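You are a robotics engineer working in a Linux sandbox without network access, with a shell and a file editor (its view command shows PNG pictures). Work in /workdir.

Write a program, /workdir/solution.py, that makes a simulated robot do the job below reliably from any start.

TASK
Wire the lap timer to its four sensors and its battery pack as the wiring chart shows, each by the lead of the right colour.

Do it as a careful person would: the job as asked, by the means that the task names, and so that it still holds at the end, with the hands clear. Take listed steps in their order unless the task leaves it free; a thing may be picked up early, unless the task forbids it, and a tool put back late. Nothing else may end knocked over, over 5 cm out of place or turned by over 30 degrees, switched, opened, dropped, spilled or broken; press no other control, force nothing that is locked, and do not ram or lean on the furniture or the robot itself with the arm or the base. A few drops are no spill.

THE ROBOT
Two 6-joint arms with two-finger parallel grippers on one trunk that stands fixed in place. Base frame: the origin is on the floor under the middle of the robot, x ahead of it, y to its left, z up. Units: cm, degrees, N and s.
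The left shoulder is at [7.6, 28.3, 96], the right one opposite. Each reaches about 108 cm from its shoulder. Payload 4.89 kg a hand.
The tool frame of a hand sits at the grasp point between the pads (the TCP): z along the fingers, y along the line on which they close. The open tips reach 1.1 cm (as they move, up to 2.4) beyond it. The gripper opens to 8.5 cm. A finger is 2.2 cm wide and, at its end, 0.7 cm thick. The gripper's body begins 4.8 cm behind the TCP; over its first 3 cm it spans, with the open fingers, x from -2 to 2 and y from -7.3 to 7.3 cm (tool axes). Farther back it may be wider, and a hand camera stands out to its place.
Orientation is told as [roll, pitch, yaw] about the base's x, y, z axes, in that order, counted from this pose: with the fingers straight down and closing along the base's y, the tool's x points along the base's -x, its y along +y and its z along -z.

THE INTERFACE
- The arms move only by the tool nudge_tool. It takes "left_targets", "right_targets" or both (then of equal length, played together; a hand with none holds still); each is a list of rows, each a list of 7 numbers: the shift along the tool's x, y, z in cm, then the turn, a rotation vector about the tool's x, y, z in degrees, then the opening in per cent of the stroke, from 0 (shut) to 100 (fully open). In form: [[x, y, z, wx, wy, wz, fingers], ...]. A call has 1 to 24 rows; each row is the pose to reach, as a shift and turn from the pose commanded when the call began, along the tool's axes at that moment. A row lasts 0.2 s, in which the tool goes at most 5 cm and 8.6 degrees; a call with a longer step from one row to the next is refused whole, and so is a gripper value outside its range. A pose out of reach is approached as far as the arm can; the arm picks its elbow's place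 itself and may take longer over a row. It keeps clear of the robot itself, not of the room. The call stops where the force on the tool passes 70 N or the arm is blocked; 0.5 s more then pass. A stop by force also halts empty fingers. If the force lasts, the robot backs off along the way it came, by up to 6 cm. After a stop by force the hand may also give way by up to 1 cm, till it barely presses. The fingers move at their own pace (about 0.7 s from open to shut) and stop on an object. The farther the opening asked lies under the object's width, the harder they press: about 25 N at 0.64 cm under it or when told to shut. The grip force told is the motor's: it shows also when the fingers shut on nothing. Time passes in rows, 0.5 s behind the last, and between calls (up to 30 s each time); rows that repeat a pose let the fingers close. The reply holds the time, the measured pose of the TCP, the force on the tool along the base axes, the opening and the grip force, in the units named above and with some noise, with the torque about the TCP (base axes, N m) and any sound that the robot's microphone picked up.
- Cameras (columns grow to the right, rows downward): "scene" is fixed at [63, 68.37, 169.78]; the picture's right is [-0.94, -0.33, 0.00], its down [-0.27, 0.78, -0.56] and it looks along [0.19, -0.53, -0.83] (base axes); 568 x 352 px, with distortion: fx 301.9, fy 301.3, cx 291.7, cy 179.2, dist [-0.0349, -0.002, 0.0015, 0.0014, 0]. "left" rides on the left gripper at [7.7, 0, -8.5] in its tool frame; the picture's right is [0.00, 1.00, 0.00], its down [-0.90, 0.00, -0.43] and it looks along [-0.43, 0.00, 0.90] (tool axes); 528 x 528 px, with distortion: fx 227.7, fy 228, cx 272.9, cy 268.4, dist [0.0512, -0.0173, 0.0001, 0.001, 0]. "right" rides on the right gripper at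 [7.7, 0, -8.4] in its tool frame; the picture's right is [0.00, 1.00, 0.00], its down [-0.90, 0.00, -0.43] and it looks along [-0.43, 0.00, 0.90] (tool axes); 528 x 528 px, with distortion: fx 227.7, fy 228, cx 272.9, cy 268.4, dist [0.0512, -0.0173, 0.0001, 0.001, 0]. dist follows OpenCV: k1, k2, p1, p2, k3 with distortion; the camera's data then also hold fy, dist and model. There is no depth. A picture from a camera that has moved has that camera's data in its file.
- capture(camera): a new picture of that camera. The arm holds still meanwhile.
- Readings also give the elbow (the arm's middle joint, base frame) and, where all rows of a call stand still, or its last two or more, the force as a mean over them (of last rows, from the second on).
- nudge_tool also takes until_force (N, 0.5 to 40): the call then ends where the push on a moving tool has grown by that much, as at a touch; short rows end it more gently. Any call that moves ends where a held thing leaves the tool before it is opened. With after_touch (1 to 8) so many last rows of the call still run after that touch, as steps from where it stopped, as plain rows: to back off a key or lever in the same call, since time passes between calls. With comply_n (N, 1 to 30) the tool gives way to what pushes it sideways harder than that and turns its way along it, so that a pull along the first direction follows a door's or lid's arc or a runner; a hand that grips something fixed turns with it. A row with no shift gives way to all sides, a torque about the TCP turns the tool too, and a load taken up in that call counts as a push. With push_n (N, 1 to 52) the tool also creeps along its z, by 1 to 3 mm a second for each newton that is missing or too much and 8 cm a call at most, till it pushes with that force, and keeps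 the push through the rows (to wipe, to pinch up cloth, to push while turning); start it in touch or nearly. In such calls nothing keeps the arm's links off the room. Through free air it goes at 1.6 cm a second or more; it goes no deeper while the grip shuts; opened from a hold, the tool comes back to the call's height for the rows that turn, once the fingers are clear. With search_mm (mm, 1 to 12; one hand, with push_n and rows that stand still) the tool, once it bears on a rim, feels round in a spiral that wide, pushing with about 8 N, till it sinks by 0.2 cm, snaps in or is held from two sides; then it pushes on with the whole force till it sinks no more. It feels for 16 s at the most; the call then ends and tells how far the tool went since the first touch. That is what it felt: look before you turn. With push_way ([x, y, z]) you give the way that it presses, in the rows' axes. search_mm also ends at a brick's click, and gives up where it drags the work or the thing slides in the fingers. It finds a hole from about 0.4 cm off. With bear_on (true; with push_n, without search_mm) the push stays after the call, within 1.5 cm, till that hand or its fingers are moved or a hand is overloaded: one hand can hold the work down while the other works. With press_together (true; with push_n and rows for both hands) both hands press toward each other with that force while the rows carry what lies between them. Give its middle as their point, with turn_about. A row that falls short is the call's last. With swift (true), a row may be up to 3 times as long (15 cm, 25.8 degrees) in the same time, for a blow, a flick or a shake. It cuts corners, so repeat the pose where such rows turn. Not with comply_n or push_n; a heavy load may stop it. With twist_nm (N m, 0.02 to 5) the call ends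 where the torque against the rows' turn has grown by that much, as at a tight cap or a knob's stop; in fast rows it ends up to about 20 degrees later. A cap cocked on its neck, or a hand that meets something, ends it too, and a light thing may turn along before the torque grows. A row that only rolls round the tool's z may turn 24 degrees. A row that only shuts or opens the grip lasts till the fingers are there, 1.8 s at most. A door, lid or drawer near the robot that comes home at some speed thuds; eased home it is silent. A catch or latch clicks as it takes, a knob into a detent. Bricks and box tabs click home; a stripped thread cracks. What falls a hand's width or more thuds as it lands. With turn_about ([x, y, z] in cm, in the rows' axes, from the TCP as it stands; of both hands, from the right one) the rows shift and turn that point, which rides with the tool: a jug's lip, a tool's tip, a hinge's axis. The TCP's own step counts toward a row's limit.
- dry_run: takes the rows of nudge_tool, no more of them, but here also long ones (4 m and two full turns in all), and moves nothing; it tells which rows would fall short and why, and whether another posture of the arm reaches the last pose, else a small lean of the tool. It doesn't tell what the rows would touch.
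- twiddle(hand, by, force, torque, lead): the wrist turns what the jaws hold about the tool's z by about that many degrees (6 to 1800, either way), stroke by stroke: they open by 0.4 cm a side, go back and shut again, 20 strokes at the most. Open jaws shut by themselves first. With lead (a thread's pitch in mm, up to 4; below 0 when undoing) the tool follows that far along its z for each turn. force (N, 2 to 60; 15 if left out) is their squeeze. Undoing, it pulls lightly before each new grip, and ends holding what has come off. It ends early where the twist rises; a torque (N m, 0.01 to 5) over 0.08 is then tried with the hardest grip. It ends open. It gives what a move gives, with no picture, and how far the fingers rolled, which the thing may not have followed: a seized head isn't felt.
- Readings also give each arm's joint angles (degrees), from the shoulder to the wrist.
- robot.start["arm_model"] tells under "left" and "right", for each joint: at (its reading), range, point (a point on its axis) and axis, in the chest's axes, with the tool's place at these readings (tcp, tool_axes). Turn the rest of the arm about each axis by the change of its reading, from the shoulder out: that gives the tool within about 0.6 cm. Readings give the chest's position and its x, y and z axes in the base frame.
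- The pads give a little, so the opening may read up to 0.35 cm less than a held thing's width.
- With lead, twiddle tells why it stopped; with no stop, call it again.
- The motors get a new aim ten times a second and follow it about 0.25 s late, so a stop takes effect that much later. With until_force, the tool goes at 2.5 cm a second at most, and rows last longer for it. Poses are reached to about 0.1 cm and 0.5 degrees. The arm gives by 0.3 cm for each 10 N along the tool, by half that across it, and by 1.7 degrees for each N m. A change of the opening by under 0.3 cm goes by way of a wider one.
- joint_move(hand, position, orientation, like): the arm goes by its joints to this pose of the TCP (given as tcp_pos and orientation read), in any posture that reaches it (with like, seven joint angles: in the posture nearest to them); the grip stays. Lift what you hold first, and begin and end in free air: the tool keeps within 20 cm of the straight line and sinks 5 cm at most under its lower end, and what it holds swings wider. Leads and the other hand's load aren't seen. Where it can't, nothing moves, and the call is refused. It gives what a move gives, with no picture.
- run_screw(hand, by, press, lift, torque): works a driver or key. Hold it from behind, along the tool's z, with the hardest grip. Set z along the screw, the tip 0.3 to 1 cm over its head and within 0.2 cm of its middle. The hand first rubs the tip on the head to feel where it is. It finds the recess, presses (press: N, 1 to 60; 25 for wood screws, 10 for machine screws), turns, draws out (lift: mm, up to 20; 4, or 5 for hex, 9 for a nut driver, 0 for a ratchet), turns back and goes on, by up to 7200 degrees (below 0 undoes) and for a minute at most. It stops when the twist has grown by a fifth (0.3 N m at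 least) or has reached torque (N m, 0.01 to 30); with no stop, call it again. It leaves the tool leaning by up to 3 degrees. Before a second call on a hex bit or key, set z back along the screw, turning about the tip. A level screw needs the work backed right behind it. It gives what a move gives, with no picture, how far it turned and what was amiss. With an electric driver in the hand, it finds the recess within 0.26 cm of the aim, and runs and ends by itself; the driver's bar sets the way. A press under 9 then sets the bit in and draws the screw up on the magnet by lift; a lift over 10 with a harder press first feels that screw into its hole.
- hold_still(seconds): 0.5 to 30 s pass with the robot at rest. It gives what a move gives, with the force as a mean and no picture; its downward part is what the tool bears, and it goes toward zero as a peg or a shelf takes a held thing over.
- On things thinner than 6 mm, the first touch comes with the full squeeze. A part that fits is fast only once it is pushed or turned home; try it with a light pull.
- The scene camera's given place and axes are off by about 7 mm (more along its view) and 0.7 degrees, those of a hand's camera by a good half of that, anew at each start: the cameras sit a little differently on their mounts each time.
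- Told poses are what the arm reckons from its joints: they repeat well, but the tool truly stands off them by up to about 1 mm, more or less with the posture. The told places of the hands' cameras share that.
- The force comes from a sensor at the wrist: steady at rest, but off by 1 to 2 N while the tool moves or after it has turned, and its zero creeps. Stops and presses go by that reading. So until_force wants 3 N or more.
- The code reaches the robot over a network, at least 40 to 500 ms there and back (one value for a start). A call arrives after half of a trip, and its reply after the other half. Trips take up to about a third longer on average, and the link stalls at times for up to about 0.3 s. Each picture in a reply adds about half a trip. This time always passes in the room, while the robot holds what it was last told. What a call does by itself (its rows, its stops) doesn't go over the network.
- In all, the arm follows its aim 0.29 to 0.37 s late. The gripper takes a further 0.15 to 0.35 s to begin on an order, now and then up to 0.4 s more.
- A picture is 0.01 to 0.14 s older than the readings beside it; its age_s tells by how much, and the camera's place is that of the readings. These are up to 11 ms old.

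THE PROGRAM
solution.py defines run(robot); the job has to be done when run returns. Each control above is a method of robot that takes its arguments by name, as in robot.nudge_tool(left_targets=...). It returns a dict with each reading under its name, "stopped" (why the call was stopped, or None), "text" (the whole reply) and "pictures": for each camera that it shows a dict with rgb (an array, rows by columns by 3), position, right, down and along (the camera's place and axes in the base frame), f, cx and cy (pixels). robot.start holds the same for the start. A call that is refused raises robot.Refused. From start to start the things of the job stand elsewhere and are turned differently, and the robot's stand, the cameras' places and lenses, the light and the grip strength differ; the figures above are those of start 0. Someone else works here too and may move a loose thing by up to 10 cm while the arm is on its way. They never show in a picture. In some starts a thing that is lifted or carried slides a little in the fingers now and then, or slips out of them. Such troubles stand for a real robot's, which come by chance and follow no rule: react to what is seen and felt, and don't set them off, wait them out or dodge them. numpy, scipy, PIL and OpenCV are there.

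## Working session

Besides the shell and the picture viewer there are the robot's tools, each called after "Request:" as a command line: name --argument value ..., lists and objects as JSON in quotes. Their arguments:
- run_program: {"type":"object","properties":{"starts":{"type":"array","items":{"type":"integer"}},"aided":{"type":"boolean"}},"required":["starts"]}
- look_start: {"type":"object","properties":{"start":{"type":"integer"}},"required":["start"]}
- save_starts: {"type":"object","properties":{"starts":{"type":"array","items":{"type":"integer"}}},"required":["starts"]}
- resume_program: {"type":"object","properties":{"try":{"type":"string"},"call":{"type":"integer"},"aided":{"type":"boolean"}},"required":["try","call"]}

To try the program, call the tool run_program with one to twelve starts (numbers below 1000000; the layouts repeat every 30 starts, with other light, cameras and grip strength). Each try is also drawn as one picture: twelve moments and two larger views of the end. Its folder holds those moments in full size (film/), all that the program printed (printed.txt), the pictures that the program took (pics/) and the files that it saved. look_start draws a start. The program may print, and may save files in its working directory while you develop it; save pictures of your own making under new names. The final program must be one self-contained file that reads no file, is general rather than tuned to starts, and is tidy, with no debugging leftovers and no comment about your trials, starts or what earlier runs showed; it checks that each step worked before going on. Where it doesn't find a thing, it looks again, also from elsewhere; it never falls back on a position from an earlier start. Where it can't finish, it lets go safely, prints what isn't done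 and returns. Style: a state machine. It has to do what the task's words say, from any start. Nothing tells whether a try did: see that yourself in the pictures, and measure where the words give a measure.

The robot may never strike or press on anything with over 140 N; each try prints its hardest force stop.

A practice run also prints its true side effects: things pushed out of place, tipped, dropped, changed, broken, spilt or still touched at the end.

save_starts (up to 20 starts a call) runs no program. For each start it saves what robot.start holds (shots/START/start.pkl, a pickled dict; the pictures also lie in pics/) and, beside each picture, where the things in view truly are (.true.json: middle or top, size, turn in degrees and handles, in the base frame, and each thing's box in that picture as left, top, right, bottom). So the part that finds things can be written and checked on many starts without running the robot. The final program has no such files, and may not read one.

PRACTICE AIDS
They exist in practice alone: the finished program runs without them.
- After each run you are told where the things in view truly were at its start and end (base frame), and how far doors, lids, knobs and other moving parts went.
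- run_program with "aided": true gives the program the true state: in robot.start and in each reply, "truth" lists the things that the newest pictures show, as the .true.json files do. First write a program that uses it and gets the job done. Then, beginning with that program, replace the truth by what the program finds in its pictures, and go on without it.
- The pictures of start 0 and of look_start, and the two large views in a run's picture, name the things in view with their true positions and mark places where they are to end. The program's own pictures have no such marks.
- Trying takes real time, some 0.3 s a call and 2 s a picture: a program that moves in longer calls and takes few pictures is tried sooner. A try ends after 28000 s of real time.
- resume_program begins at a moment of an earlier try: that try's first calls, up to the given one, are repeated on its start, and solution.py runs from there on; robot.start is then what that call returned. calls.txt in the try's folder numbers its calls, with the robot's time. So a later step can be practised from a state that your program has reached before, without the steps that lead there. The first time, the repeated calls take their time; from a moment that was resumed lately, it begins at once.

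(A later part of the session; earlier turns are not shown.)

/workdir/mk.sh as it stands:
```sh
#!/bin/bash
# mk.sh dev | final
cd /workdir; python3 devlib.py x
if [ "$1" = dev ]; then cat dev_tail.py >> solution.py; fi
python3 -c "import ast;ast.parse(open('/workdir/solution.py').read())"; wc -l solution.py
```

```bash
cd /workdir && cat src/a_head.py src/b_calib.py src/b_hand.py src/e_space.py src/f_leads.py src/f_zheld.py
```

```text
"""Wire the lap timer to its sensors and its battery pack as the wiring chart shows.

Units are cm, degrees and N, in the robot's base frame unless a name says otherwise.
"""
import enum
import functools
import itertools
from dataclasses import dataclass, replace

import cv2
import numpy as np
from scipy import ndimage, optimize
from scipy.sparse import csgraph
from scipy.spatial.transform import Rotation

HANDS = ("left", "right")
COLOURS = ("red", "green", "blue", "yellow", "white")
UP = np.array([0.0, 0.0, 1.0])
FINGERS_DOWN = np.diag([-1.0, 1.0, -1.0])

# A plug along its axis, from the middle of its barrel: boot, barrel, pin.
BOOT_END, BARREL_END, PIN_END = -2.4, 1.4, 2.4
BARREL_RADIUS, CABLE_RADIUS, LEAD_LENGTH = 0.69, 0.2, 48.0

# The finger pads, in the tool frame.
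PAD_HALF_WIDTH, PAD_THICKNESS, PAD_LENGTH = 1.1, 0.7, 3.75
TIP_OPEN, TIP_SHUT, STROKE = 1.1, 2.4, 8.5


# ---------------------------------------------------------------- geometry

def rotation_of(orientation):
    return Rotation.from_euler("xyz", orientation, degrees=True).as_matrix() @ FINGERS_DOWN


def leaning(tilt, yaw):
    """Tool axes with the fingers leaning by tilt from straight down toward the heading yaw."""
    return rotation_of([0.0, -tilt, yaw])


def heading(yaw):
    return np.array([np.cos(np.radians(yaw)), np.sin(np.radians(yaw)), 0.0])


def yaw_of(vector):
    return float(np.degrees(np.arctan2(vector[1], vector[0])))


def wrap(angle):
    return (angle + 180.0) % 360.0 - 180.0


def unit(vector):
    return vector / np.linalg.norm(vector, axis=-1, keepdims=True)


def turn_between(first, second):
    """Rotation vector, in the first axes, that turns them into the second."""
    return Rotation.from_matrix(first.T @ second).as_rotvec(degrees=True)


def grid(origin, across, down, columns, rows):
    u, v = np.meshgrid(np.arange(columns), np.arange(rows))
    return np.asarray(origin) + u[..., None] * np.asarray(across) + v[..., None] * np.asarray(down)


# ---------------------------------------------------------------- pictures

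class View:
    """A picture with the place of its camera and of the tool that carries it."""

    def __init__(self, picture, tcp, axes, width, mount=(0.0,) * 6):
        self.rgb = np.asarray(picture["rgb"], np.float32)
        self.tcp, self.tool_axes, self.width = np.asarray(tcp, float), axes, width
        self.position = np.asarray(picture["position"], float) + axes @ np.asarray(mount[:3])
        left, _, right = np.linalg.svd(np.array([picture[key] for key in ("right", "down", "along")], float).T)
        self.axes = Rotation.from_rotvec(axes @ np.asarray(mount[3:]), degrees=True).as_matrix() @ left @ right
        self.lens = np.array([[picture["f"], 0.0, picture["cx"]],
                              [0.0, picture.get("fy", picture["f"]), picture["cy"]], [0.0, 0.0, 1.0]])
        self.dist = np.asarray(picture.get("dist", np.zeros(5)), float)
        self.grey = self.rgb.mean(axis=2)

    def project(self, points):
        """Pixels of base-frame points; far outside the picture for those that it cannot show."""
        local = (np.asarray(points, float) - self.position) @ self.axes
        depth = np.maximum(local[..., 2], 1e-3)
        x, y = local[..., 0] / depth, local[..., 1] / depth
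        r2 = x * x + y * y
        k1, k2, p1, p2, k3 = self.dist
        gain = 1 + r2 * (k1 + r2 * (k2 + r2 * k3))
        u = self.lens[0, 0] * (x * gain + 2 * p1 * x * y + p2 * (r2 + 2 * x * x)) + self.lens[0, 2]
        v = self.lens[1, 1] * (y * gain + p1 * (r2 + 2 * y * y) + 2 * p2 * x * y) + self.lens[1, 2]
        return np.where((r2 < 3.2)[..., None], np.stack([u, v], -1), -1000.0)

    def rays(self, pixels):
        pixels = np.asarray(pixels, float)
        flat = cv2.undistortPoints(pixels.reshape(-1, 1, 2), self.lens, self.dist).reshape(-1, 2)
        return unit(np.c_[flat, np.ones(len(flat))] @ self.axes.T).reshape(pixels.shape[:-1] + (3,))

    def on_plane(self, pixels, point, normal):
        rays = self.rays(pixels)
        return self.position + rays * ((point - self.position) @ normal / (rays @ normal))[..., None]

    def from_tool(self, points):
        return self.tcp + np.asarray(points) @ self.tool_axes.T

    def inside(self, pixels, margin=2):
        height, width = self.grey.shape
        return ((pixels >= margin) & (pixels <= np.array([width, height]) - 1 - margin)).all(-1)


def sample(image, pixels, interpolation=cv2.INTER_LINEAR):
    """The image's values at pixels of any array shape; zero outside it."""
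    pixels = np.asarray(pixels, np.float32)
    flat = pixels.reshape(-1, 2)
    padded = np.pad(flat, ((0, 512 - len(flat) % 512), (0, 0))).reshape(-1, 512, 2)
    values = cv2.remap(image, padded[..., 0].copy(), padded[..., 1].copy(), interpolation)
    return values.reshape((-1,) + image.shape[2:])[:len(flat)].reshape(pixels.shape[:-1] + image.shape[2:])
def camera_mount(view):
    """Shift and turn of a hand camera off its told place (tool axes), from the open pads' outline, or None."""
    half, back = view.width / 2, TIP_OPEN - PAD_LENGTH
    edges = [((0.55, half, TIP_OPEN), (-0.45, half, TIP_OPEN), (0, -1, 0), 10),
             ((-1.03, half, TIP_OPEN - 0.7), (-1.03, half, back + 1.0), (0, -1, 0), 12),
             ((0.88, half + 0.1, TIP_OPEN), (0.88, half + 0.22, TIP_OPEN), (0, 0, 1), 5)]
    points, normals = [], []
    for (first, last, outward, count), side in itertools.product(edges, (1, -1)):
        line = view.from_tool(np.linspace(first, last, count) * [1, side, 1])
        pixels = view.project(line)
        normal = unit((pixels[-1] - pixels[0])[::-1] * [1, -1])
        beyond = view.project(line[0] + view.tool_axes @ (np.array(outward) * [1, side, 1] * 0.1)) - pixels[0]
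        points.append(line)
        normals.append(np.tile(normal * np.sign(normal @ beyond), (count, 1)))
    points, normals = np.vstack(points), np.vstack(normals)
    level = np.log(cv2.GaussianBlur(view.grey, (0, 0), 0.7) + 12)

    def outline(mount):
        turn = Rotation.from_rotvec(view.tool_axes @ mount[3:], degrees=True).as_matrix()
        return view.project(view.position + (points - view.position - view.tool_axes @ mount[:3]) @ turn)

    steps = np.arange(-1.3, 1.31, 0.065)
    shifts = np.stack(np.meshgrid(steps, steps[4:-4], steps[::2]), -1).reshape(-1, 3)
    pixels = view.project(points - shifts[:, None] @ view.tool_axes.T)
    contrast = np.clip(sample(level, pixels + 1.5 * normals) - sample(level, pixels - 1.5 * normals), -1, 0.7)
    mount = np.r_[shifts[contrast.mean(axis=1).argmax()], 0.0, 0.0, 0.0]
    reach = np.arange(-3.0, 3.01, 0.25)
    for _ in range(4):
        pixels = outline(mount)
        profile = sample(view.grey, pixels[:, None] + reach[:, None] * normals[:, None], cv2.INTER_CUBIC)
        rise = np.maximum(np.gradient(profile, axis=1), 0) ** 3 + 1e-9
        found = pixels + ((rise @ reach) / rise.sum(axis=1))[:, None] * normals
        fit = optimize.least_squares(lambda m: np.r_[((outline(m) - found) * normals).sum(axis=1), m[3:] / [1.5, 0.2, 1.5]],
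                                     mount, loss="soft_l1", f_scale=0.4)
        mount = fit.x
    return mount if np.percentile(np.abs(fit.fun[:-3]), 85) < 0.6 else None
# ---------------------------------------------------------------- the hand's shape

def finger_tip(width):
    """How far the tips reach beyond the TCP at an opening; the fingers swing on 5.7 cm links."""
    return TIP_SHUT - 5.7 + np.sqrt(5.7 ** 2 - (width / 2 - 0.63) ** 2)


@functools.lru_cache(maxsize=64)
def hand_balls(width):
    """Balls (x, y, z, radius; tool frame) that together cover the hand."""
    tip, half = finger_tip(width), width / 2
    knuckle = 5.4 + 0.08 * width
    balls = [(0, 0, -7.6, 2.8), (0, 0, -11.5, 4.4), (0, 0, -15.5, 4.4), (0, 0, -19.5, 4.8),
             (8.3, 0, -10.2, 2.4), (5.2, 0, -12.2, 1.5), (-4.3, 0, -9.9, 2.3), (-4.3, 0, -12.0, 2.3)]
    for x, y in itertools.product((-1, 1), (-1, 1)):
        balls += [(0.55 * x, y * (half + 0.65), tip - back, 0.72) for back in (0.65, 1.6, 2.5, 3.4)]
        balls += [(0.7 * x, y * (half + 0.9), tip - 4.9, 1.2), (0.7 * x, y * (half + 2.1), tip - 5.2, 1.2),
                  (0.7 * x, y * (half + 2.1 + knuckle) / 2, (tip - 12.5) / 2, 1.4), (0.7 * x, y * knuckle, -7.3, 1.4)]
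    return np.array(balls, float)


def behind_hand(view, points):
    """Which points the camera's own hand hides."""
    balls = hand_balls(view.width)
    balls = balls[balls[:, 0] < 4]
    offsets = balls[:, :3] - (view.position - view.tcp) @ view.tool_axes
    rays = unit((np.asarray(points) - view.position) @ view.tool_axes)
    hidden = rays @ offsets.T > np.sqrt((offsets ** 2).sum(axis=1) - (balls[:, 3] + 0.1) ** 2)
    return hidden.any(axis=-1) | (rays[..., 0] < -1.5 * rays[..., 2])
# ---------------------------------------------------------------- where the hands can go

WRIST_BACK, WRIST_LINK, WRIST_OFFSET, ARM_STRETCH, WRIST_ROLL = 24.2, 10.0, 13.3, 80.3, 163.0


@dataclass
class Pose:
    """A place of the TCP, with the fingers leaning by tilt toward the heading yaw (not wrapped)."""
    tcp: np.ndarray
    tilt: float
    yaw: float

    def axes(self):
        return leaning(self.tilt, self.yaw)

    def shifted(self, shift):
        return Pose(self.tcp + shift, self.tilt, self.yaw)

    def at_height(self, z):
        return self.shifted((z - self.tcp[2]) * UP)

    def steps_to(self, goal, length, angle):
        """Poses from here to the goal, at most so far apart."""
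        turn = np.hypot(goal.tilt - self.tilt, goal.yaw - self.yaw)
        count = max(1, int(np.ceil(max(np.linalg.norm(goal.tcp - self.tcp) / length, turn / angle))))
        return [Pose(self.tcp + share * (goal.tcp - self.tcp), self.tilt + share * (goal.tilt - self.tilt),
                     self.yaw + share * (goal.yaw - self.yaw)) for share in np.arange(1, count + 1) / count]


@dataclass
class Solid:
    """A convex body: the points p with normals @ p <= offsets."""
    normals: np.ndarray
    offsets: np.ndarray

    @classmethod
    def block(cls, origin, yaw, depths, sides, heights):
        axes = np.array([heading(yaw), heading(yaw + 90), UP])
        bounds = np.array([depths, sides, heights], float) + (axes @ origin)[:, None]
        return cls(np.vstack([-axes, axes]), np.r_[-bounds[:, 0], bounds[:, 1]])

    def distance(self, points):
        return (points @ self.normals.T - self.offsets).max(axis=-1)

    def hides(self, eye, rays, margin):
        rates = rays @ self.normals.T
        crossings = (self.offsets + margin - self.normals @ eye) / np.where(rates == 0, 1e-9, rates)
        enters = np.where(rates < 0, crossings, 0.0).max(axis=-1)
        return enters < np.where(rates >= 0, crossings, np.inf).min(axis=-1)


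class Space:
    """What stands on the table: the devices, the chart, and the plugs that are in their sockets."""

    def __init__(self, row, chart):
        self.row, self.chart, self.plugged = row, chart, {}
        foot = row.point(0, 0, 0)
        self.devices = [Solid.block(foot, row.yaw, (0, 5), (-9, 9), (0, 11.3))]
        for side in row.local(row.boxes)[:, 1]:
            self.devices += [Solid.block(foot, row.yaw, (0, 5), (side - 2.75, side + 2.75), (0, 7)),
                             Solid.block(foot, row.yaw, (1.2, 3.8), (side - 1.6, side + 1.6), (7, 12))]
        depth, width, height = CHART_SIZE
        stand = Solid.block(chart[:3], chart[3], (-depth / 2, depth / 2), (-width / 2, width / 2), (-1, height))
        lean = np.radians(CHART_LEAN)
        normal = np.sin(lean) * UP - np.cos(lean) * heading(chart[3])
        self.stand = Solid(np.vstack([stand.normals, normal]),
                           np.r_[stand.offsets, normal @ on_chart(chart, 0.0, 0.0)[0]])

    @property
    def solids(self):
        plugs = [Solid.block(self.row.sockets[index], self.row.yaw, (BOOT_END - BARREL_END, 0), (-0.7, 0.7), (-0.7, 0.7))
                 for index in self.plugged]
        return self.devices + plugs + [self.stand]

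    def distance(self, points):
        """How far points are from the nearest solid; the loose chart is given a wider berth."""
        return np.min([solid.distance(points) - (1.0 if solid is self.stand else 0.0) for solid in self.solids], axis=0)

    def room(self, arm, poses, width):
        """The least gap that the hand and its wrist leave in these poses; below zero if one is out of reach."""
        hand, balls = hand_balls(width), []
        for pose in poses:
            wrist = arm.wrist(pose)
            if wrist is None:
                return -100.0
            balls += [np.c_[pose.tcp + hand[:, :3] @ pose.axes.T, hand[:, 3]], np.c_[wrist, np.full(len(wrist), 6.5)]]
        balls = np.vstack(balls)
        return float((self.distance(balls[:, :3]) - balls[:, 3]).min())

    def room_along(self, arm, poses, width):
        return self.room(arm, [step for first, last in zip(poses, poses[1:])
                               for step in first.steps_to(last, 1.5, 8.0)], width)


@dataclass
class Arm:
    """An arm's reach: side is 1 for the left and -1 for the right, base the point that it swings round."""
    side: int
    base: np.ndarray

    def bearing(self, pose):
        offset = pose.tcp - WRIST_BACK * pose.axes[:, 2] - self.base
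        return yaw_of(offset) + self.side * np.degrees(np.arcsin(min(1.0, WRIST_OFFSET / np.hypot(*offset[:2]))))

    def wrist(self, pose, spare=0.0):
        """The three joints of the wrist in a pose, or None unless it is in reach with so much to spare."""
        bearing = self.bearing(pose)
        across = heading(bearing + 90)
        last = pose.tcp - WRIST_BACK * pose.axes[:, 2]
        middle = last - WRIST_LINK * unit(np.cross(pose.axes[:, 2], across))
        first = middle + self.side * WRIST_OFFSET * across
        if np.linalg.norm(first - self.base) > ARM_STRETCH - spare or abs(pose.yaw - bearing) > WRIST_ROLL - 5 * spare:
            return None
        return np.array([first, middle, last])

    def reaches(self, pose, spare=0.0):
        return self.wrist(pose, spare) is not None

    def pose(self, tcp, tilt, yaw):
        """The pose with its yaw counted the way that the wrist can turn."""
        bearing = self.bearing(Pose(tcp, tilt, yaw))
        return Pose(tcp, tilt, bearing + wrap(yaw - bearing))
# ---------------------------------------------------------------- the leads on the table

# Tints are log(red / green) and log(green / blue); those of the leads are counted from that of the wood.
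WOOD_TINT = (0.2, 0.36)
LEAD_TINTS = {"red": (0.83, -0.19), "green": (-0.87, 0.22), "blue": (-0.6, -0.85),
              "yellow": (0.06, 1.1), "white": (-0.14, -0.25)}
UNSEEN, OFF_TABLE, BARE = -3, -2, -1

# The outline of a barrel: place along it, angle round it from where its front stands out, way out (along, across).
OUTLINE = np.array([(along, 90 * side, 0, side) for along in (-1.0, -0.35, 0.35, 1.0) for side in (-1, 1)]
                   + [(BARREL_END, angle, 1, 0) for angle in (-40, -15, 15, 40)]
                   + [(-BARREL_END, angle, -1, 0) for angle in (130, 145, 215, 230)])
# Places along a plug's axis (cable, boot, barrel, pin and beyond), and how dark and colour there speak for a plug.
SPINE, SPINE_DARK, SPINE_COLOUR = np.array([
    (-3.3, 0, 0.05), (-2.8, 0, 0.06), (-2.1, 0.11, 0), (-1.8, 0.11, 0), (-0.4, 0, 0.06), (0.4, 0, 0.06),
    (1.9, -0.08, -0.04), (2.8, 0, -0.06), (3.3, 0, -0.05)]).T


@dataclass
class Plug:
    colour: str
    middle: np.ndarray
    yaw: float
    score: float


def ramp(values, low, high):
    return np.clip((values - low) / (high - low), 0, 1).astype(np.float32)


def disc(radius):
    return cv2.getStructuringElement(cv2.MORPH_ELLIPSE, (2 * int(radius) + 1,) * 2)


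def barrel_outline(middles, axes, eye):
    """Points on the outline of barrels as seen from the eye, and the way out of the outline at each."""
    middles, axes = middles[..., None, :], axes[..., None, :]
    ray = unit(middles - eye)
    across = unit(np.cross(axes, ray))
    proud = np.where((axes * ray).sum(axis=-1, keepdims=True) < 0, -1, 1) * np.cross(axes, across)
    along, angle, forward, sideways = OUTLINE.T[..., None]
    rim = np.cos(np.radians(angle)) * proud + np.sin(np.radians(angle)) * across
    return middles + along * axes + BARREL_RADIUS * rim, forward * np.cross(ray, across) + sideways * across


class Sight:
    """What a picture shows: how much of each lead's colour there is in each pixel, and where the table is."""

    def __init__(self, view, space):
        self.view, self.space = view, space
        level = np.log(cv2.GaussianBlur(view.rgb, (0, 0), 0.6) + 8)
        tint, level = level[..., :2] - level[..., 1:], level[..., 1]
        self.shown = self.unhidden()
        wood_tint, lit = np.array(WOOD_TINT), self.shown & (level > 3.6)
        for width in (0.2, 0.14, 0.1):
            wood = lit & (np.linalg.norm(tint - wood_tint, axis=2) < width)
            wood_tint = np.median(tint[wood], axis=0) if wood.any() else wood_tint
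        tint = tint - wood_tint
        level = level - self.spread(level * wood) / self.spread(wood)
        self.table = self.hull(wood)
        self.shares = {}
        for colour, lead_tint in LEAD_TINTS.items():
            size = np.linalg.norm(lead_tint)
            along = tint @ lead_tint / size
            across = np.abs(tint @ [lead_tint[1], -lead_tint[0]]) / size
            self.shares[colour] = ramp(along / size, 0.1, 0.65) * ramp(across - 0.25 * along, 0.12, 0.04)
        coloured = np.max([self.shares[colour] for colour in COLOURS if colour != "white"], axis=0)
        blue_fringe = ramp(cv2.dilate(self.shares["blue"], disc(4)), 0.5, 0.7) * ramp(level, 0.15, 0.02)
        self.shares["white"] = ramp(self.shares["white"], 0.3, 1.0) * ramp(level, -0.45, -0.15) * (1 - blue_fringe)
        self.dark = ramp(level, -0.3, -0.9) * (1 - coloured)

    def unhidden(self):
        height, width = self.view.grey.shape
        rays = self.view.rays(grid((1, 1), (3, 0), (0, 3), width // 3, height // 3))
        hidden = behind_hand(self.view, self.view.position + rays) | (rays[..., 2] > -0.2)
        for solid in self.space.solids:
            hidden |= solid.hides(self.view.position, rays, 0.25)
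        return cv2.resize(hidden.astype(np.float32), (width, height)) < 0.3

    @staticmethod
    def spread(image):
        small = cv2.resize(image.astype(np.float32), None, fx=0.125, fy=0.125, interpolation=cv2.INTER_AREA)
        blurred = cv2.GaussianBlur(small, (0, 0), 1.5) + 0.01 * cv2.GaussianBlur(small, (0, 0), 10)
        return cv2.resize(blurred, image.shape[::-1]) + 1e-9

    @staticmethod
    def hull(wood):
        patches = cv2.morphologyEx(wood.astype(np.uint8), cv2.MORPH_OPEN, disc(4))
        _, labels, sizes, _ = cv2.connectedComponentsWithStats(patches)
        patches = patches * (sizes[labels, cv2.CC_STAT_AREA] > 1500)
        table = np.zeros(wood.shape, np.uint8)
        if patches.any():
            cv2.fillConvexPoly(table, cv2.convexHull(cv2.findNonZero(patches)), 1)
        return cv2.erode(table, disc(3)) > 0

    def plug_scores(self, colour, places, gap):
        """How much the picture looks as if a plug lay on the table at these places (x, y, yaw)."""
        turn = np.radians(places[..., 2])
        axes = np.stack([np.cos(turn), np.sin(turn), 0 * turn], -1)
        middles = np.concatenate([places[..., :2], 0 * places[..., 2:] + self.space.row.table + BARREL_RADIUS], -1)
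        outline, outward = barrel_outline(middles, axes, self.view.position)
        inner, outer = self.view.project(outline - gap * outward), self.view.project(outline + gap * outward)
        spine = self.view.project(middles[..., None, :] + SPINE[:, None] * axes[..., None, :])
        share, dark = self.shares[colour] * self.shown, self.dark * self.shown
        edges = (sample(share, inner) - sample(share, outer)).mean(axis=-1)
        return 0.55 * edges + sample(dark, spine) @ SPINE_DARK + sample(share, spine) @ SPINE_COLOUR

    def best_place(self, colour, place, gap, step, count, turns):
        shifts = step * np.arange(-count, count + 1)
        places = place + np.stack(np.meshgrid(shifts, shifts, turns), -1).reshape(-1, 3)
        return places[self.plug_scores(colour, places, gap).argmax()]

    def plugs(self, colour):
        """The plugs of a colour that lie on the table."""
        thickness = cv2.distanceTransform(((self.shares[colour] > 0.5) & self.shown & self.table).astype(np.uint8),
                                          cv2.DIST_L2, 5)
        rows, columns = np.nonzero((thickness > 1.8) & (thickness == cv2.dilate(thickness, disc(2))))
        if not len(rows):
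            return []
        seeds = self.view.on_plane(np.c_[columns, rows], self.space.row.point(0, 0, BARREL_RADIUS), UP)
        radii = thickness[rows, columns] * ((seeds - self.view.position) @ self.view.axes[:, 2]) / self.view.lens[0, 0]
        near = np.linalg.norm(seeds - self.view.position, axis=1) < 60
        tried, found = [], []
        for index in sorted(np.nonzero(near & (radii > 0.42) & (radii < 1.4))[0], key=lambda index: -radii[index]):
            if len(tried) >= 8 or any(np.linalg.norm(seeds[index] - other) < 1.3 for other in tried):
                continue
            tried.append(seeds[index])
            rough = self.best_place(colour, np.r_[seeds[index, :2], 0.0], 0.3, 0.35, 3, np.arange(-180, 180, 15))
            for turn in (0, 180):
                place = self.best_place(colour, rough + [0, 0, turn], 0.2, 0.15, 3, np.arange(-15, 16, 5))
                place = self.best_place(colour, place, 0.15, 0.05, 2, np.arange(-4, 5, 2))
                middle = np.r_[place[:2], self.space.row.table + BARREL_RADIUS]
                found.append(Plug(colour, middle, wrap(place[2]), float(self.plug_scores(colour, place[None], 0.22)[0])))
        return distinct([plug for plug in found if plug.score > 0.5], 1.2)


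def distinct(plugs, gap):
    """The clearest of each group of sightings that lie within the gap."""
    kept = []
    for plug in sorted(plugs, key=lambda plug: -plug.score):
        if all(np.linalg.norm(plug.middle - other.middle) > gap for other in kept):
            kept.append(plug)
    return kept


class TableMap:
    """The table from above, put together from pictures: bare wood, cables by colour, and the loose plugs."""
    CELL, CORNER, SHAPE = 0.25, (-26.0, -80.0), (280, 680)

    def __init__(self, space):
        self.space, row = space, space.row
        self.points = grid(row.point(*self.CORNER, CABLE_RADIUS), self.CELL * row.leftward, self.CELL * row.inward,
                           *self.SHAPE[::-1])
        self.labels, self.ranges = np.full(self.SHAPE, UNSEEN), np.full(self.SHAPE, np.inf)
        self.plugs = []

    def add(self, sight):
        view = sight.view
        shares = np.array([sight.shares[colour] for colour in COLOURS])
        labels = np.where(shares.max(axis=0) > 0.4, shares.argmax(axis=0), BARE)
        labels = np.where(sight.shown, np.where(sight.table, labels, OFF_TABLE), UNSEEN).astype(np.float32)
        plugs = [plug for colour in COLOURS for plug in sight.plugs(colour)]
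        for plug in plugs:
            outline, outward = barrel_outline(plug.middle, heading(plug.yaw), view.position)
            pin = plug.middle + (PIN_END + 0.3) * heading(plug.yaw)
            corners = view.project(np.vstack([outline + 0.3 * outward, pin]))
            cv2.fillConvexPoly(labels, cv2.convexHull(np.round(corners).astype(np.int32)), UNSEEN)
        self.plugs = distinct(self.plugs + plugs, 1.2)
        labels = sample(labels - UNSEEN, view.project(self.points), cv2.INTER_NEAREST).astype(int) + UNSEEN
        ranges = np.linalg.norm(self.points - view.position, axis=2)
        better = (labels != UNSEEN) & (ranges < self.ranges)
        self.labels[better], self.ranges[better] = labels[better], ranges[better]

    def at(self, image, points):
        cells = (self.space.row.local(points)[..., :2] - self.CORNER) / self.CELL
        return sample(image.astype(np.float32), cells[..., ::-1], cv2.INTER_NEAREST)

    def loose(self, colour):
        return [plug for plug in self.plugs if plug.colour == colour]

    def bare_round(self, lifted=None):
        """For each cell the radius of the bare wood round it, once the lead of a colour is lifted."""
        bare = (self.labels == BARE) | (self.labels == COLOURS.index(lifted) if lifted else False)
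        return cv2.distanceTransform(bare.astype(np.uint8), cv2.DIST_L2, 5) * self.CELL

    def clutter(self, middle, yaw, inner, outer):
        """How much cable (cm) and how many plugs lie where fingers would close on a thing from both sides."""
        along, across = np.meshgrid(np.arange(-1.6, 1.21, 0.2), np.arange(inner, outer, 0.2))
        points = middle + along[..., None] * heading(yaw) + np.multiply.outer([across, -across], heading(yaw + 90))
        cable = self.at(self.labels >= 0, points).sum() * 0.04 / (2 * CABLE_RADIUS)
        others = [plug for plug in self.plugs if np.linalg.norm((plug.middle - middle)[:2]) > 1.2]
        spines = [plug.middle + np.outer((-1.8, -0.8, 0, 0.8, 1.8), heading(plug.yaw)) for plug in others]
        return cable + 6 * sum(np.linalg.norm((points[..., None, :] - spine)[..., :2], axis=-1).min() < BARREL_RADIUS
                               for spine in spines)

    def cable(self, colour):
        """Points along the cable of a colour, about 0.75 cm apart."""
        _, pieces, sizes, _ = cv2.connectedComponentsWithStats((self.labels == COLOURS.index(colour)).astype(np.uint8))
        points = self.points[(pieces > 0) & (sizes[pieces, cv2.CC_STAT_AREA] >= 12)]
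        beads = []
        while len(points) and len(beads) < 250:
            centre = points[np.linalg.norm(points - points[0], axis=1) < 0.6].mean(axis=0)
            beads.append(centre)
            points = points[np.linalg.norm(points - centre, axis=1) >= 0.6]
        return np.array(beads).reshape(-1, 3)


def along_cable(beads, start):
    """How far each point of a cable is from a start, going by way of the cable."""
    points = np.vstack([start, beads])[:, :2]
    gaps = np.linalg.norm(points[None] - points[:, None], axis=2)
    tree = csgraph.minimum_spanning_tree(gaps + 1e-6)
    return csgraph.shortest_path(np.where(gaps < 1.6, gaps, tree.toarray()), directed=False, indices=0)[1:]
@dataclass
class Held:
    """How a plug lies in the fingers: its middle in the tool frame, and the hand's tilt at which it is level."""
    middle: np.ndarray
    tilt: float

    @property
    def axes(self):
        """The plug's axis, the line across it and its up, in the tool frame."""
        return leaning(self.tilt, 0.0)

    def seen(self, view, colour):
        """The same, with both ends raised or lowered to where a picture shows them; None if it does not."""
        level = np.log(cv2.GaussianBlur(view.rgb, (0, 0), 0.6) + 5)
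        tinted = (level[..., :2] - level[..., 1:]) @ unit(np.add(LEAD_TINTS[colour], WOOD_TINT)).astype(np.float32)
        like = level.mean(axis=2) if colour == "white" else tinted
        rises, angles, held = np.arange(-1.3, 1.31, 0.02), np.radians(np.arange(-50, 51, 10)), self
        for _ in range(3):
            axis, across, up = held.axes
            rim = np.outer(np.cos(angles), up) + np.outer(np.sin(angles), across)
            found = []
            for image, along, radius, share in ((like, BARREL_END, BARREL_RADIUS, 0.4),
                                                (like + level.max(axis=2), BOOT_END, CABLE_RADIUS, 1.0)):
                centres = held.middle + along * axis + rises[:, None, None] * up
                inner, outer = (sample(image, view.project(view.from_tool(centres + (radius + gap) * rim)))
                                for gap in (-0.1, 0.1))
                edge = (inner - outer).mean(axis=1) - 0.5 * (inner - outer).std(axis=1)
                if edge.max() < 0.15:
                    return None
                clear = np.nonzero((edge == ndimage.maximum_filter(edge, 15)) & (edge >= share * edge.max()))[0]
                found.append(rises[clear[-1]])
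            slope = (found[0] - found[1]) / (BARREL_END - BOOT_END)
            held = Held(held.middle + (found[0] - slope * BARREL_END) * up, held.tilt - np.degrees(np.arctan(slope)))
        return held
```

```bash
cd /workdir && ./mk.sh dev && cat show.py && cat devlib.py
```

```text
1546 solution.py
import sys,re
for d in sys.argv[1:]:
    t=open(f'runs/{d}/dev.txt').read()
    t=re.sub(r"array\(|np\.float64|\(|\)|'|\{|\}|,","",t); t=re.sub(r" +"," ",t)
    t=t.replace(" back False","").replace(" None","").replace("seen: 1.0","").replace("hole: ","").replace("[heard: snap]","SNAP")
    t=re.sub(r" insert[^\n]*SNAP\n \d+ push"," SNAP",t); t=re.sub(r"\n (?=\d)"," | ",t)
    t=re.sub(r"aim [^|]*?rise:","aim",t); t=re.sub(r" wall=\d+","",t); t=t.replace("stopped in row","stop"); t=re.sub(r"(left|right) hand: the force on the tool changed by as much as was asked[^|]*","FORCE ",t)
    print("==",d); print(t)
import pickle,glob,sys,importlib,numpy as np,cv2
from PIL import Image
def build(out='/workdir/sol.py'):
    src='\n\n'.join(open(f).read().rstrip()+'\n' for f in sorted(glob.glob('/workdir/src/*.py')))
    open(out,'w').write(src)
build()
import sol as S
SURVEY=(1,2,5,6,8,12,14,17,22,23,24,27)
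def survey(s): return pickle.load(open(f'/workdir/runs/009_start{s}/shots.pkl','rb'))
def view(sh,offset=(0,)*6):
    r=sh['reading'];a=sh['arm']
    return S.View(sh['pic'],r[a+'_tcp_pos'],S.rotation_of(r[a+'_orientation']),r[a+'_width'],offset)
def save(im,name='a'): Image.fromarray(np.clip(im,0,255).astype(np.uint8)).save(f'/workdir/tmp/{name}.png')
def tile(ims,cols):
    h=max(i.shape[0] for i in ims);w=max(i.shape[1] for i in ims)
    W=np.zeros((h*((len(ims)+cols-1)//cols),w*cols,3),np.float32)
    for k,m in enumerate(ims):
        if m.ndim==2: m=np.dstack([m]*3)
        W[(k//cols)*h:(k//cols)*h+m.shape[0],(k%cols)*w:(k%cols)*w+m.shape[1]]=m
    return W
if __name__=='__main__' and len(sys.argv)>1: build('/workdir/solution.py')
PAL=np.array([(0,0,0),(60,0,60),(110,90,60),(255,0,0),(0,255,0),(0,110,255),(255,255,0),(255,255,255)],np.float32)
def draw_map(m):
    im=PAL[m.labels+3].copy()
    def px(p): c=(m.space.row.local(p)[:2]-m.CORNER)/m.CELL; return (int(c[1]),int(c[0]))
    for p in m.plugs:
        col=tuple(map(float,PAL[3+S.COLOURS.index(p.colour)]))
        cv2.line(im,px(p.middle-S.heading(p.yaw)),px(p.middle+S.heading(p.yaw)),col,5); cv2.line(im,px(p.middle),px(p.middle+3*S.heading(p.yaw)),(255,0,255),1)
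    return im[::-1,::-1]
def load(run):
    d=pickle.load(open(f'/workdir/runs/{run}/log.pkl','rb'))
    d['Row']=S.Row(*d['row']) if d['row'] else None
    d['space']=S.Space(d['Row'],d['chart']) if d['chart'] is not None else None
    d['by']={e['n']:e for e in d['log']}
    return d
def logview(d,e):
    m=d['mounts'][e['arm']]
    return view(e,np.median(m,0) if m else np.zeros(6))
def maps(run,which=None,cols=4,crop=(slice(60,280),slice(30,650))):
    d=load(run); ims=[]
    for n,labels,plugs in d['maps']:
        if which and n not in which: continue
        m=S.TableMap(d['space']); m.labels=labels.astype(int); m.plugs=[S.Plug(*p) for p in plugs]
        im=np.ascontiguousarray(draw_map(m)[crop]); cv2.putText(im,str(n),(300,30),0,0.9,(255,255,255),2); ims.append(im)
    save(tile(ims,cols))
def pics(run,ns,cols=3,crop=(slice(None),slice(None)),scale=1):
    d=load(run); ims=[]
    for n in ns:
        while 'pic' not in d['by'][n]: n-=1
        im=cv2.resize(np.ascontiguousarray(np.rot90(d['by'][n]['pic']['rgb'],2)[crop]).astype(np.float32),None,fx=scale,fy=scale,interpolation=cv2.INTER_CUBIC); cv2.putText(im,str(n),(5,25),0,0.8,(255,255,255),2); ims.append(im)
    save(tile(ims,cols))
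def draw_solids(im,m):
    """im from draw_map; outlines the solids' footprints"""
    pts=m.points[::-1,::-1].copy(); out=im.copy()
    for z,col in ((1,(255,128,0)),):
        pts[...,2]=m.space.row.table+z
        ins=np.min([s.distance(pts) for s in m.space.solids],0)<0
        out[ins]=col
    return out
def survey_map(s):
    rows=pickle.load(open('/workdir/tmp/rows.pkl','rb')); charts=pickle.load(open('/workdir/tmp/charts.pkl','rb'))
    off,row=rows[s]; sp=S.Space(row,np.array(charts[s],float)); m=S.TableMap(sp)
    for x in survey(s)['shots'][:4]: m.add(S.Sight(view(x,off[x['arm']]),sp))
    return m
```

```bash
cd /workdir && ./mk.sh dev && tail -5 solution.py && ls runs | tail
```

```text
1546 solution.py
    try: job.run()
    except Exception: builtins.print('CRASH'); print(traceback.format_exc())
    finally:
        r = job.row
        pickle.dump(dict(log=spy.log, maps=job.maps, row=r and (r.ports, r.boxes, r.yaw), chart=job.space and job.space.chart, mounts={h.name: h.mounts for h in job.hands}), open("log.pkl", "wb"))
011_start1
011_start14
011_start5
011_start8
012_start0
013_start1
013_start14
013_start2
013_start27
014_start1
```

Request:
run_program --starts '[1,2,23,24]' --aided true

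```text
start 1: the program ran to its end; ended at 913 s after 267 calls; force stops 0; side effects: none; picture: runs/015_start1/film.png
truly, at the start (base frame, cm): blue lead middle [91.2, -45.8, 74.4]; blue plug middle [104.9, -48.7, 74.7], turned -111.0 degrees; blue plug middle [102.6, -54.0, 74.7], turned -111.0 degrees; red lead middle [72.8, 29.8, 74.3]; red plug middle [86.5, 32.5, 74.7], turned -90.0 degrees; red plug middle [86.5, 26.8, 74.7], turned -90.0 degrees; white lead middle [96.3, 44.3, 74.3]; white plug middle [109.5, 39.6, 74.7], turned -121.0 degrees; white plug middle [106.5, 34.7, 74.7], turned -121.0 degrees; green lead middle [94.5, 28.0, 74.5]; green plug middle [108.1, 23.9, 74.6], turned -123.0 degrees; green plug middle [105.0, 19.0, 74.6], turned -123.0 degrees; yellow lead middle [93.5, -48.6, 74.3]; yellow plug middle [102.7, -38.1, 74.7], turned -57.0 degrees; yellow plug middle [106.3, -42.8, 74.7], turned -53.0 degrees
truly, at the end (base frame, cm): blue lead middle [68.2, 6.9, 75.8]; blue plug middle [80.6, 0.8, 77.6], turned 89.0 degrees; blue plug middle [80.6, 13.0, 77.6], turned -90.0 degrees; red lead middle [69.2, -10.8, 75.3]; red plug middle [80.6, -19.5, 77.6], turned -90.0 degrees; red plug middle [80.6, -2.6, 77.6], turned -90.0 degrees; white lead middle [68.3, 0.8, 75.5]; white plug middle [80.6, -6.0, 77.6], turned -90.0 degrees; white plug middle [80.6, 6.5, 77.5], turned -90.0 degrees; green lead middle [70.0, -20.7, 75.5]; green plug middle [80.6, -32.5, 77.6], turned -90.0 degrees; green plug middle [80.6, -9.4, 77.6], turned -90.0 degrees; yellow lead middle [67.4, -20.1, 75.3]; yellow plug middle [80.6, -12.8, 77.6], turned -90.0 degrees; yellow plug middle [80.5, -26.0, 77.5], turned -90.0 degrees
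{'red': 2, 'green': 2, 'blue': 2, 'yellow': 2, 'white': 2} 10

start 2: the program ran to its end; ended at 1150 s after 378 calls; force stops 0; side effects: none; picture: runs/015_start2/film.png
truly, at the start (base frame, cm): blue lead middle [74.9, -57.6, 74.3]; blue plug middle [86.7, -50.2, 74.7], turned -70.0 degrees; blue plug middle [88.7, -55.6, 74.7], turned -70.0 degrees; red lead middle [77.5, 18.8, 74.3]; red plug middle [87.8, 20.4, 74.7], turned -53.0 degrees; red plug middle [91.3, 15.7, 74.7], turned -53.0 degrees; white lead middle [78.5, 44.9, 74.3]; white plug middle [92.5, 45.7, 74.7], turned -99.0 degrees; white plug middle [91.6, 40.0, 74.7], turned -99.0 degrees; green lead middle [94.5, 21.7, 74.3]; green plug middle [105.9, 22.0, 74.7], turned -70.0 degrees; green plug middle [107.9, 16.6, 74.7], turned -70.0 degrees; yellow lead middle [87.3, -41.4, 74.3]; yellow plug middle [101.3, -40.7, 74.7], turned -99.0 degrees; yellow plug middle [100.3, -46.4, 74.7], turned -99.0 degrees
truly, at the end (base frame, cm): blue lead middle [68.5, 7.3, 75.3]; blue plug middle [80.6, 0.8, 77.6], turned -90.0 degrees; blue plug middle [80.6, 13.0, 77.6], turned -90.0 degrees; red lead middle [70.1, -8.6, 76.8]; red plug middle [80.6, -2.6, 77.6], turned -89.0 degrees; red plug middle [80.6, -19.5, 77.6], turned -90.0 degrees; white lead middle [68.3, 0.5, 75.3]; white plug middle [80.6, -6.0, 77.6], turned -90.0 degrees; white plug middle [80.6, 6.5, 77.5], turned -90.0 degrees; green lead middle [69.3, -20.8, 76.9]; green plug middle [80.6, -32.5, 77.5], turned -90.0 degrees; green plug middle [80.6, -9.4, 77.5], turned -89.0 degrees; yellow lead middle [68.7, -19.8, 75.3]; yellow plug middle [80.6, -26.0, 77.6], turned -90.0 degrees; yellow plug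 middle [80.6, -12.8, 77.6], turned -90.0 degrees
{'red': 4, 'green': 3, 'blue': 2, 'yellow': 2, 'white': 2} 10

start 23: the program ran to its end; ended at 1216 s after 433 calls; force stops 0; side effects: none; picture: runs/015_start23/film.png
truly, at the start (base frame, cm): blue lead middle [97.8, -48.4, 74.3]; blue plug middle [111.6, -46.3, 74.7], turned -93.0 degrees; blue plug middle [111.3, -52.0, 74.7], turned -93.0 degrees; red lead middle [81.9, 17.8, 74.3]; red plug middle [94.0, 22.6, 74.7], turned -66.0 degrees; red plug middle [96.4, 17.3, 74.7], turned -66.0 degrees; white lead middle [98.0, 30.0, 74.3]; white plug middle [109.3, 36.3, 74.7], turned -73.0 degrees; white plug middle [111.0, 30.7, 74.7], turned -73.0 degrees; green lead middle [77.1, 36.7, 74.3]; green plug middle [90.8, 33.7, 74.7], turned -114.0 degrees; green plug middle [88.4, 28.4, 74.7], turned -114.0 degrees; yellow lead middle [80.3, -36.7, 74.3]; yellow plug middle [94.8, -36.9, 74.7], turned -127.0 degrees; yellow plug middle [91.3, -41.6, 74.7], turned -127.0 degrees
truly, at the end (base frame, cm): blue lead middle [68.3, 7.3, 75.9]; blue plug middle [80.6, 13.0, 77.6], turned 91.0 degrees; blue plug middle [80.6, 0.8, 77.6], turned -90.0 degrees; red lead middle [68.8, -11.1, 76.2]; red plug middle [80.6, -2.6, 77.5], turned -89.0 degrees; red plug middle [80.6, -19.5, 77.6], turned 90.0 degrees; white lead middle [70.9, 5.5, 76.9]; white plug middle [80.6, -6.0, 77.7], turned -90.0 degrees; white plug middle [80.6, 6.5, 77.6], turned -90.0 degrees; green lead middle [70.5, -20.4, 75.4]; green plug middle [80.6, -32.5, 77.6], turned -89.0 degrees; green plug middle [80.6, -9.4, 77.6], turned -90.0 degrees; yellow lead middle [69.4, -17.6, 76.5]; yellow plug middle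 [80.6, -12.8, 77.6], turned -90.0 degrees; yellow plug middle [80.6, -26.0, 77.6], turned -90.0 degrees
{'red': 2, 'green': 2, 'blue': 3, 'yellow': 10, 'white': 4} 10

start 24: the program ran to its end; ended at 1123 s after 341 calls; force stops 0; side effects: none; picture: runs/015_start24/film.png
truly, at the start (base frame, cm): blue lead middle [81.4, -53.8, 74.3]; blue plug middle [94.8, -49.7, 74.7], turned -85.0 degrees; blue plug middle [95.3, -55.5, 74.7], turned -85.0 degrees; red lead middle [80.3, 22.5, 74.3]; red plug middle [94.3, 22.3, 74.7], turned -103.0 degrees; red plug middle [93.0, 16.6, 74.7], turned -103.0 degrees; white lead middle [98.5, 33.2, 74.6]; white plug middle [108.8, 42.0, 74.7], turned -62.0 degrees; white plug middle [111.5, 36.8, 74.7], turned -62.0 degrees; green lead middle [78.3, 37.6, 74.3]; green plug middle [91.8, 34.1, 74.7], turned -117.0 degrees; green plug middle [89.2, 28.9, 74.7], turned -117.0 degrees; yellow lead middle [77.6, -41.0, 74.3]; yellow plug middle [90.0, -34.1, 74.7], turned -83.0 degrees; yellow plug middle [90.7, -39.9, 74.7], turned -83.0 degrees
truly, at the end (base frame, cm): blue lead middle [68.6, 5.2, 75.6]; blue plug middle [80.6, 0.8, 77.6], turned -90.0 degrees; blue plug middle [80.6, 13.0, 77.6], turned -90.0 degrees; red lead middle [68.9, -11.9, 75.8]; red plug middle [80.6, -2.6, 77.6], turned -89.0 degrees; red plug middle [80.6, -19.5, 77.6], turned 90.0 degrees; white lead middle [68.8, -0.5, 76.4]; white plug middle [80.6, 6.5, 77.6], turned -90.0 degrees; white plug middle [80.6, -6.0, 77.6], turned 89.0 degrees; green lead middle [70.1, -20.6, 76.0]; green plug middle [80.6, -32.5, 77.6], turned -91.0 degrees; green plug middle [80.6, -9.4, 77.6], turned -90.0 degrees;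 yellow lead middle [68.8, -20.6, 76.2]; yellow plug middle [80.6, -26.0, 77.6], turned -91.0 degrees; yellow plug middle [80.6, -12.8, 77.6], turned -90.0 degrees
{'red': 2, 'green': 2, 'blue': 5, 'yellow': 3, 'white': 3} 10
```

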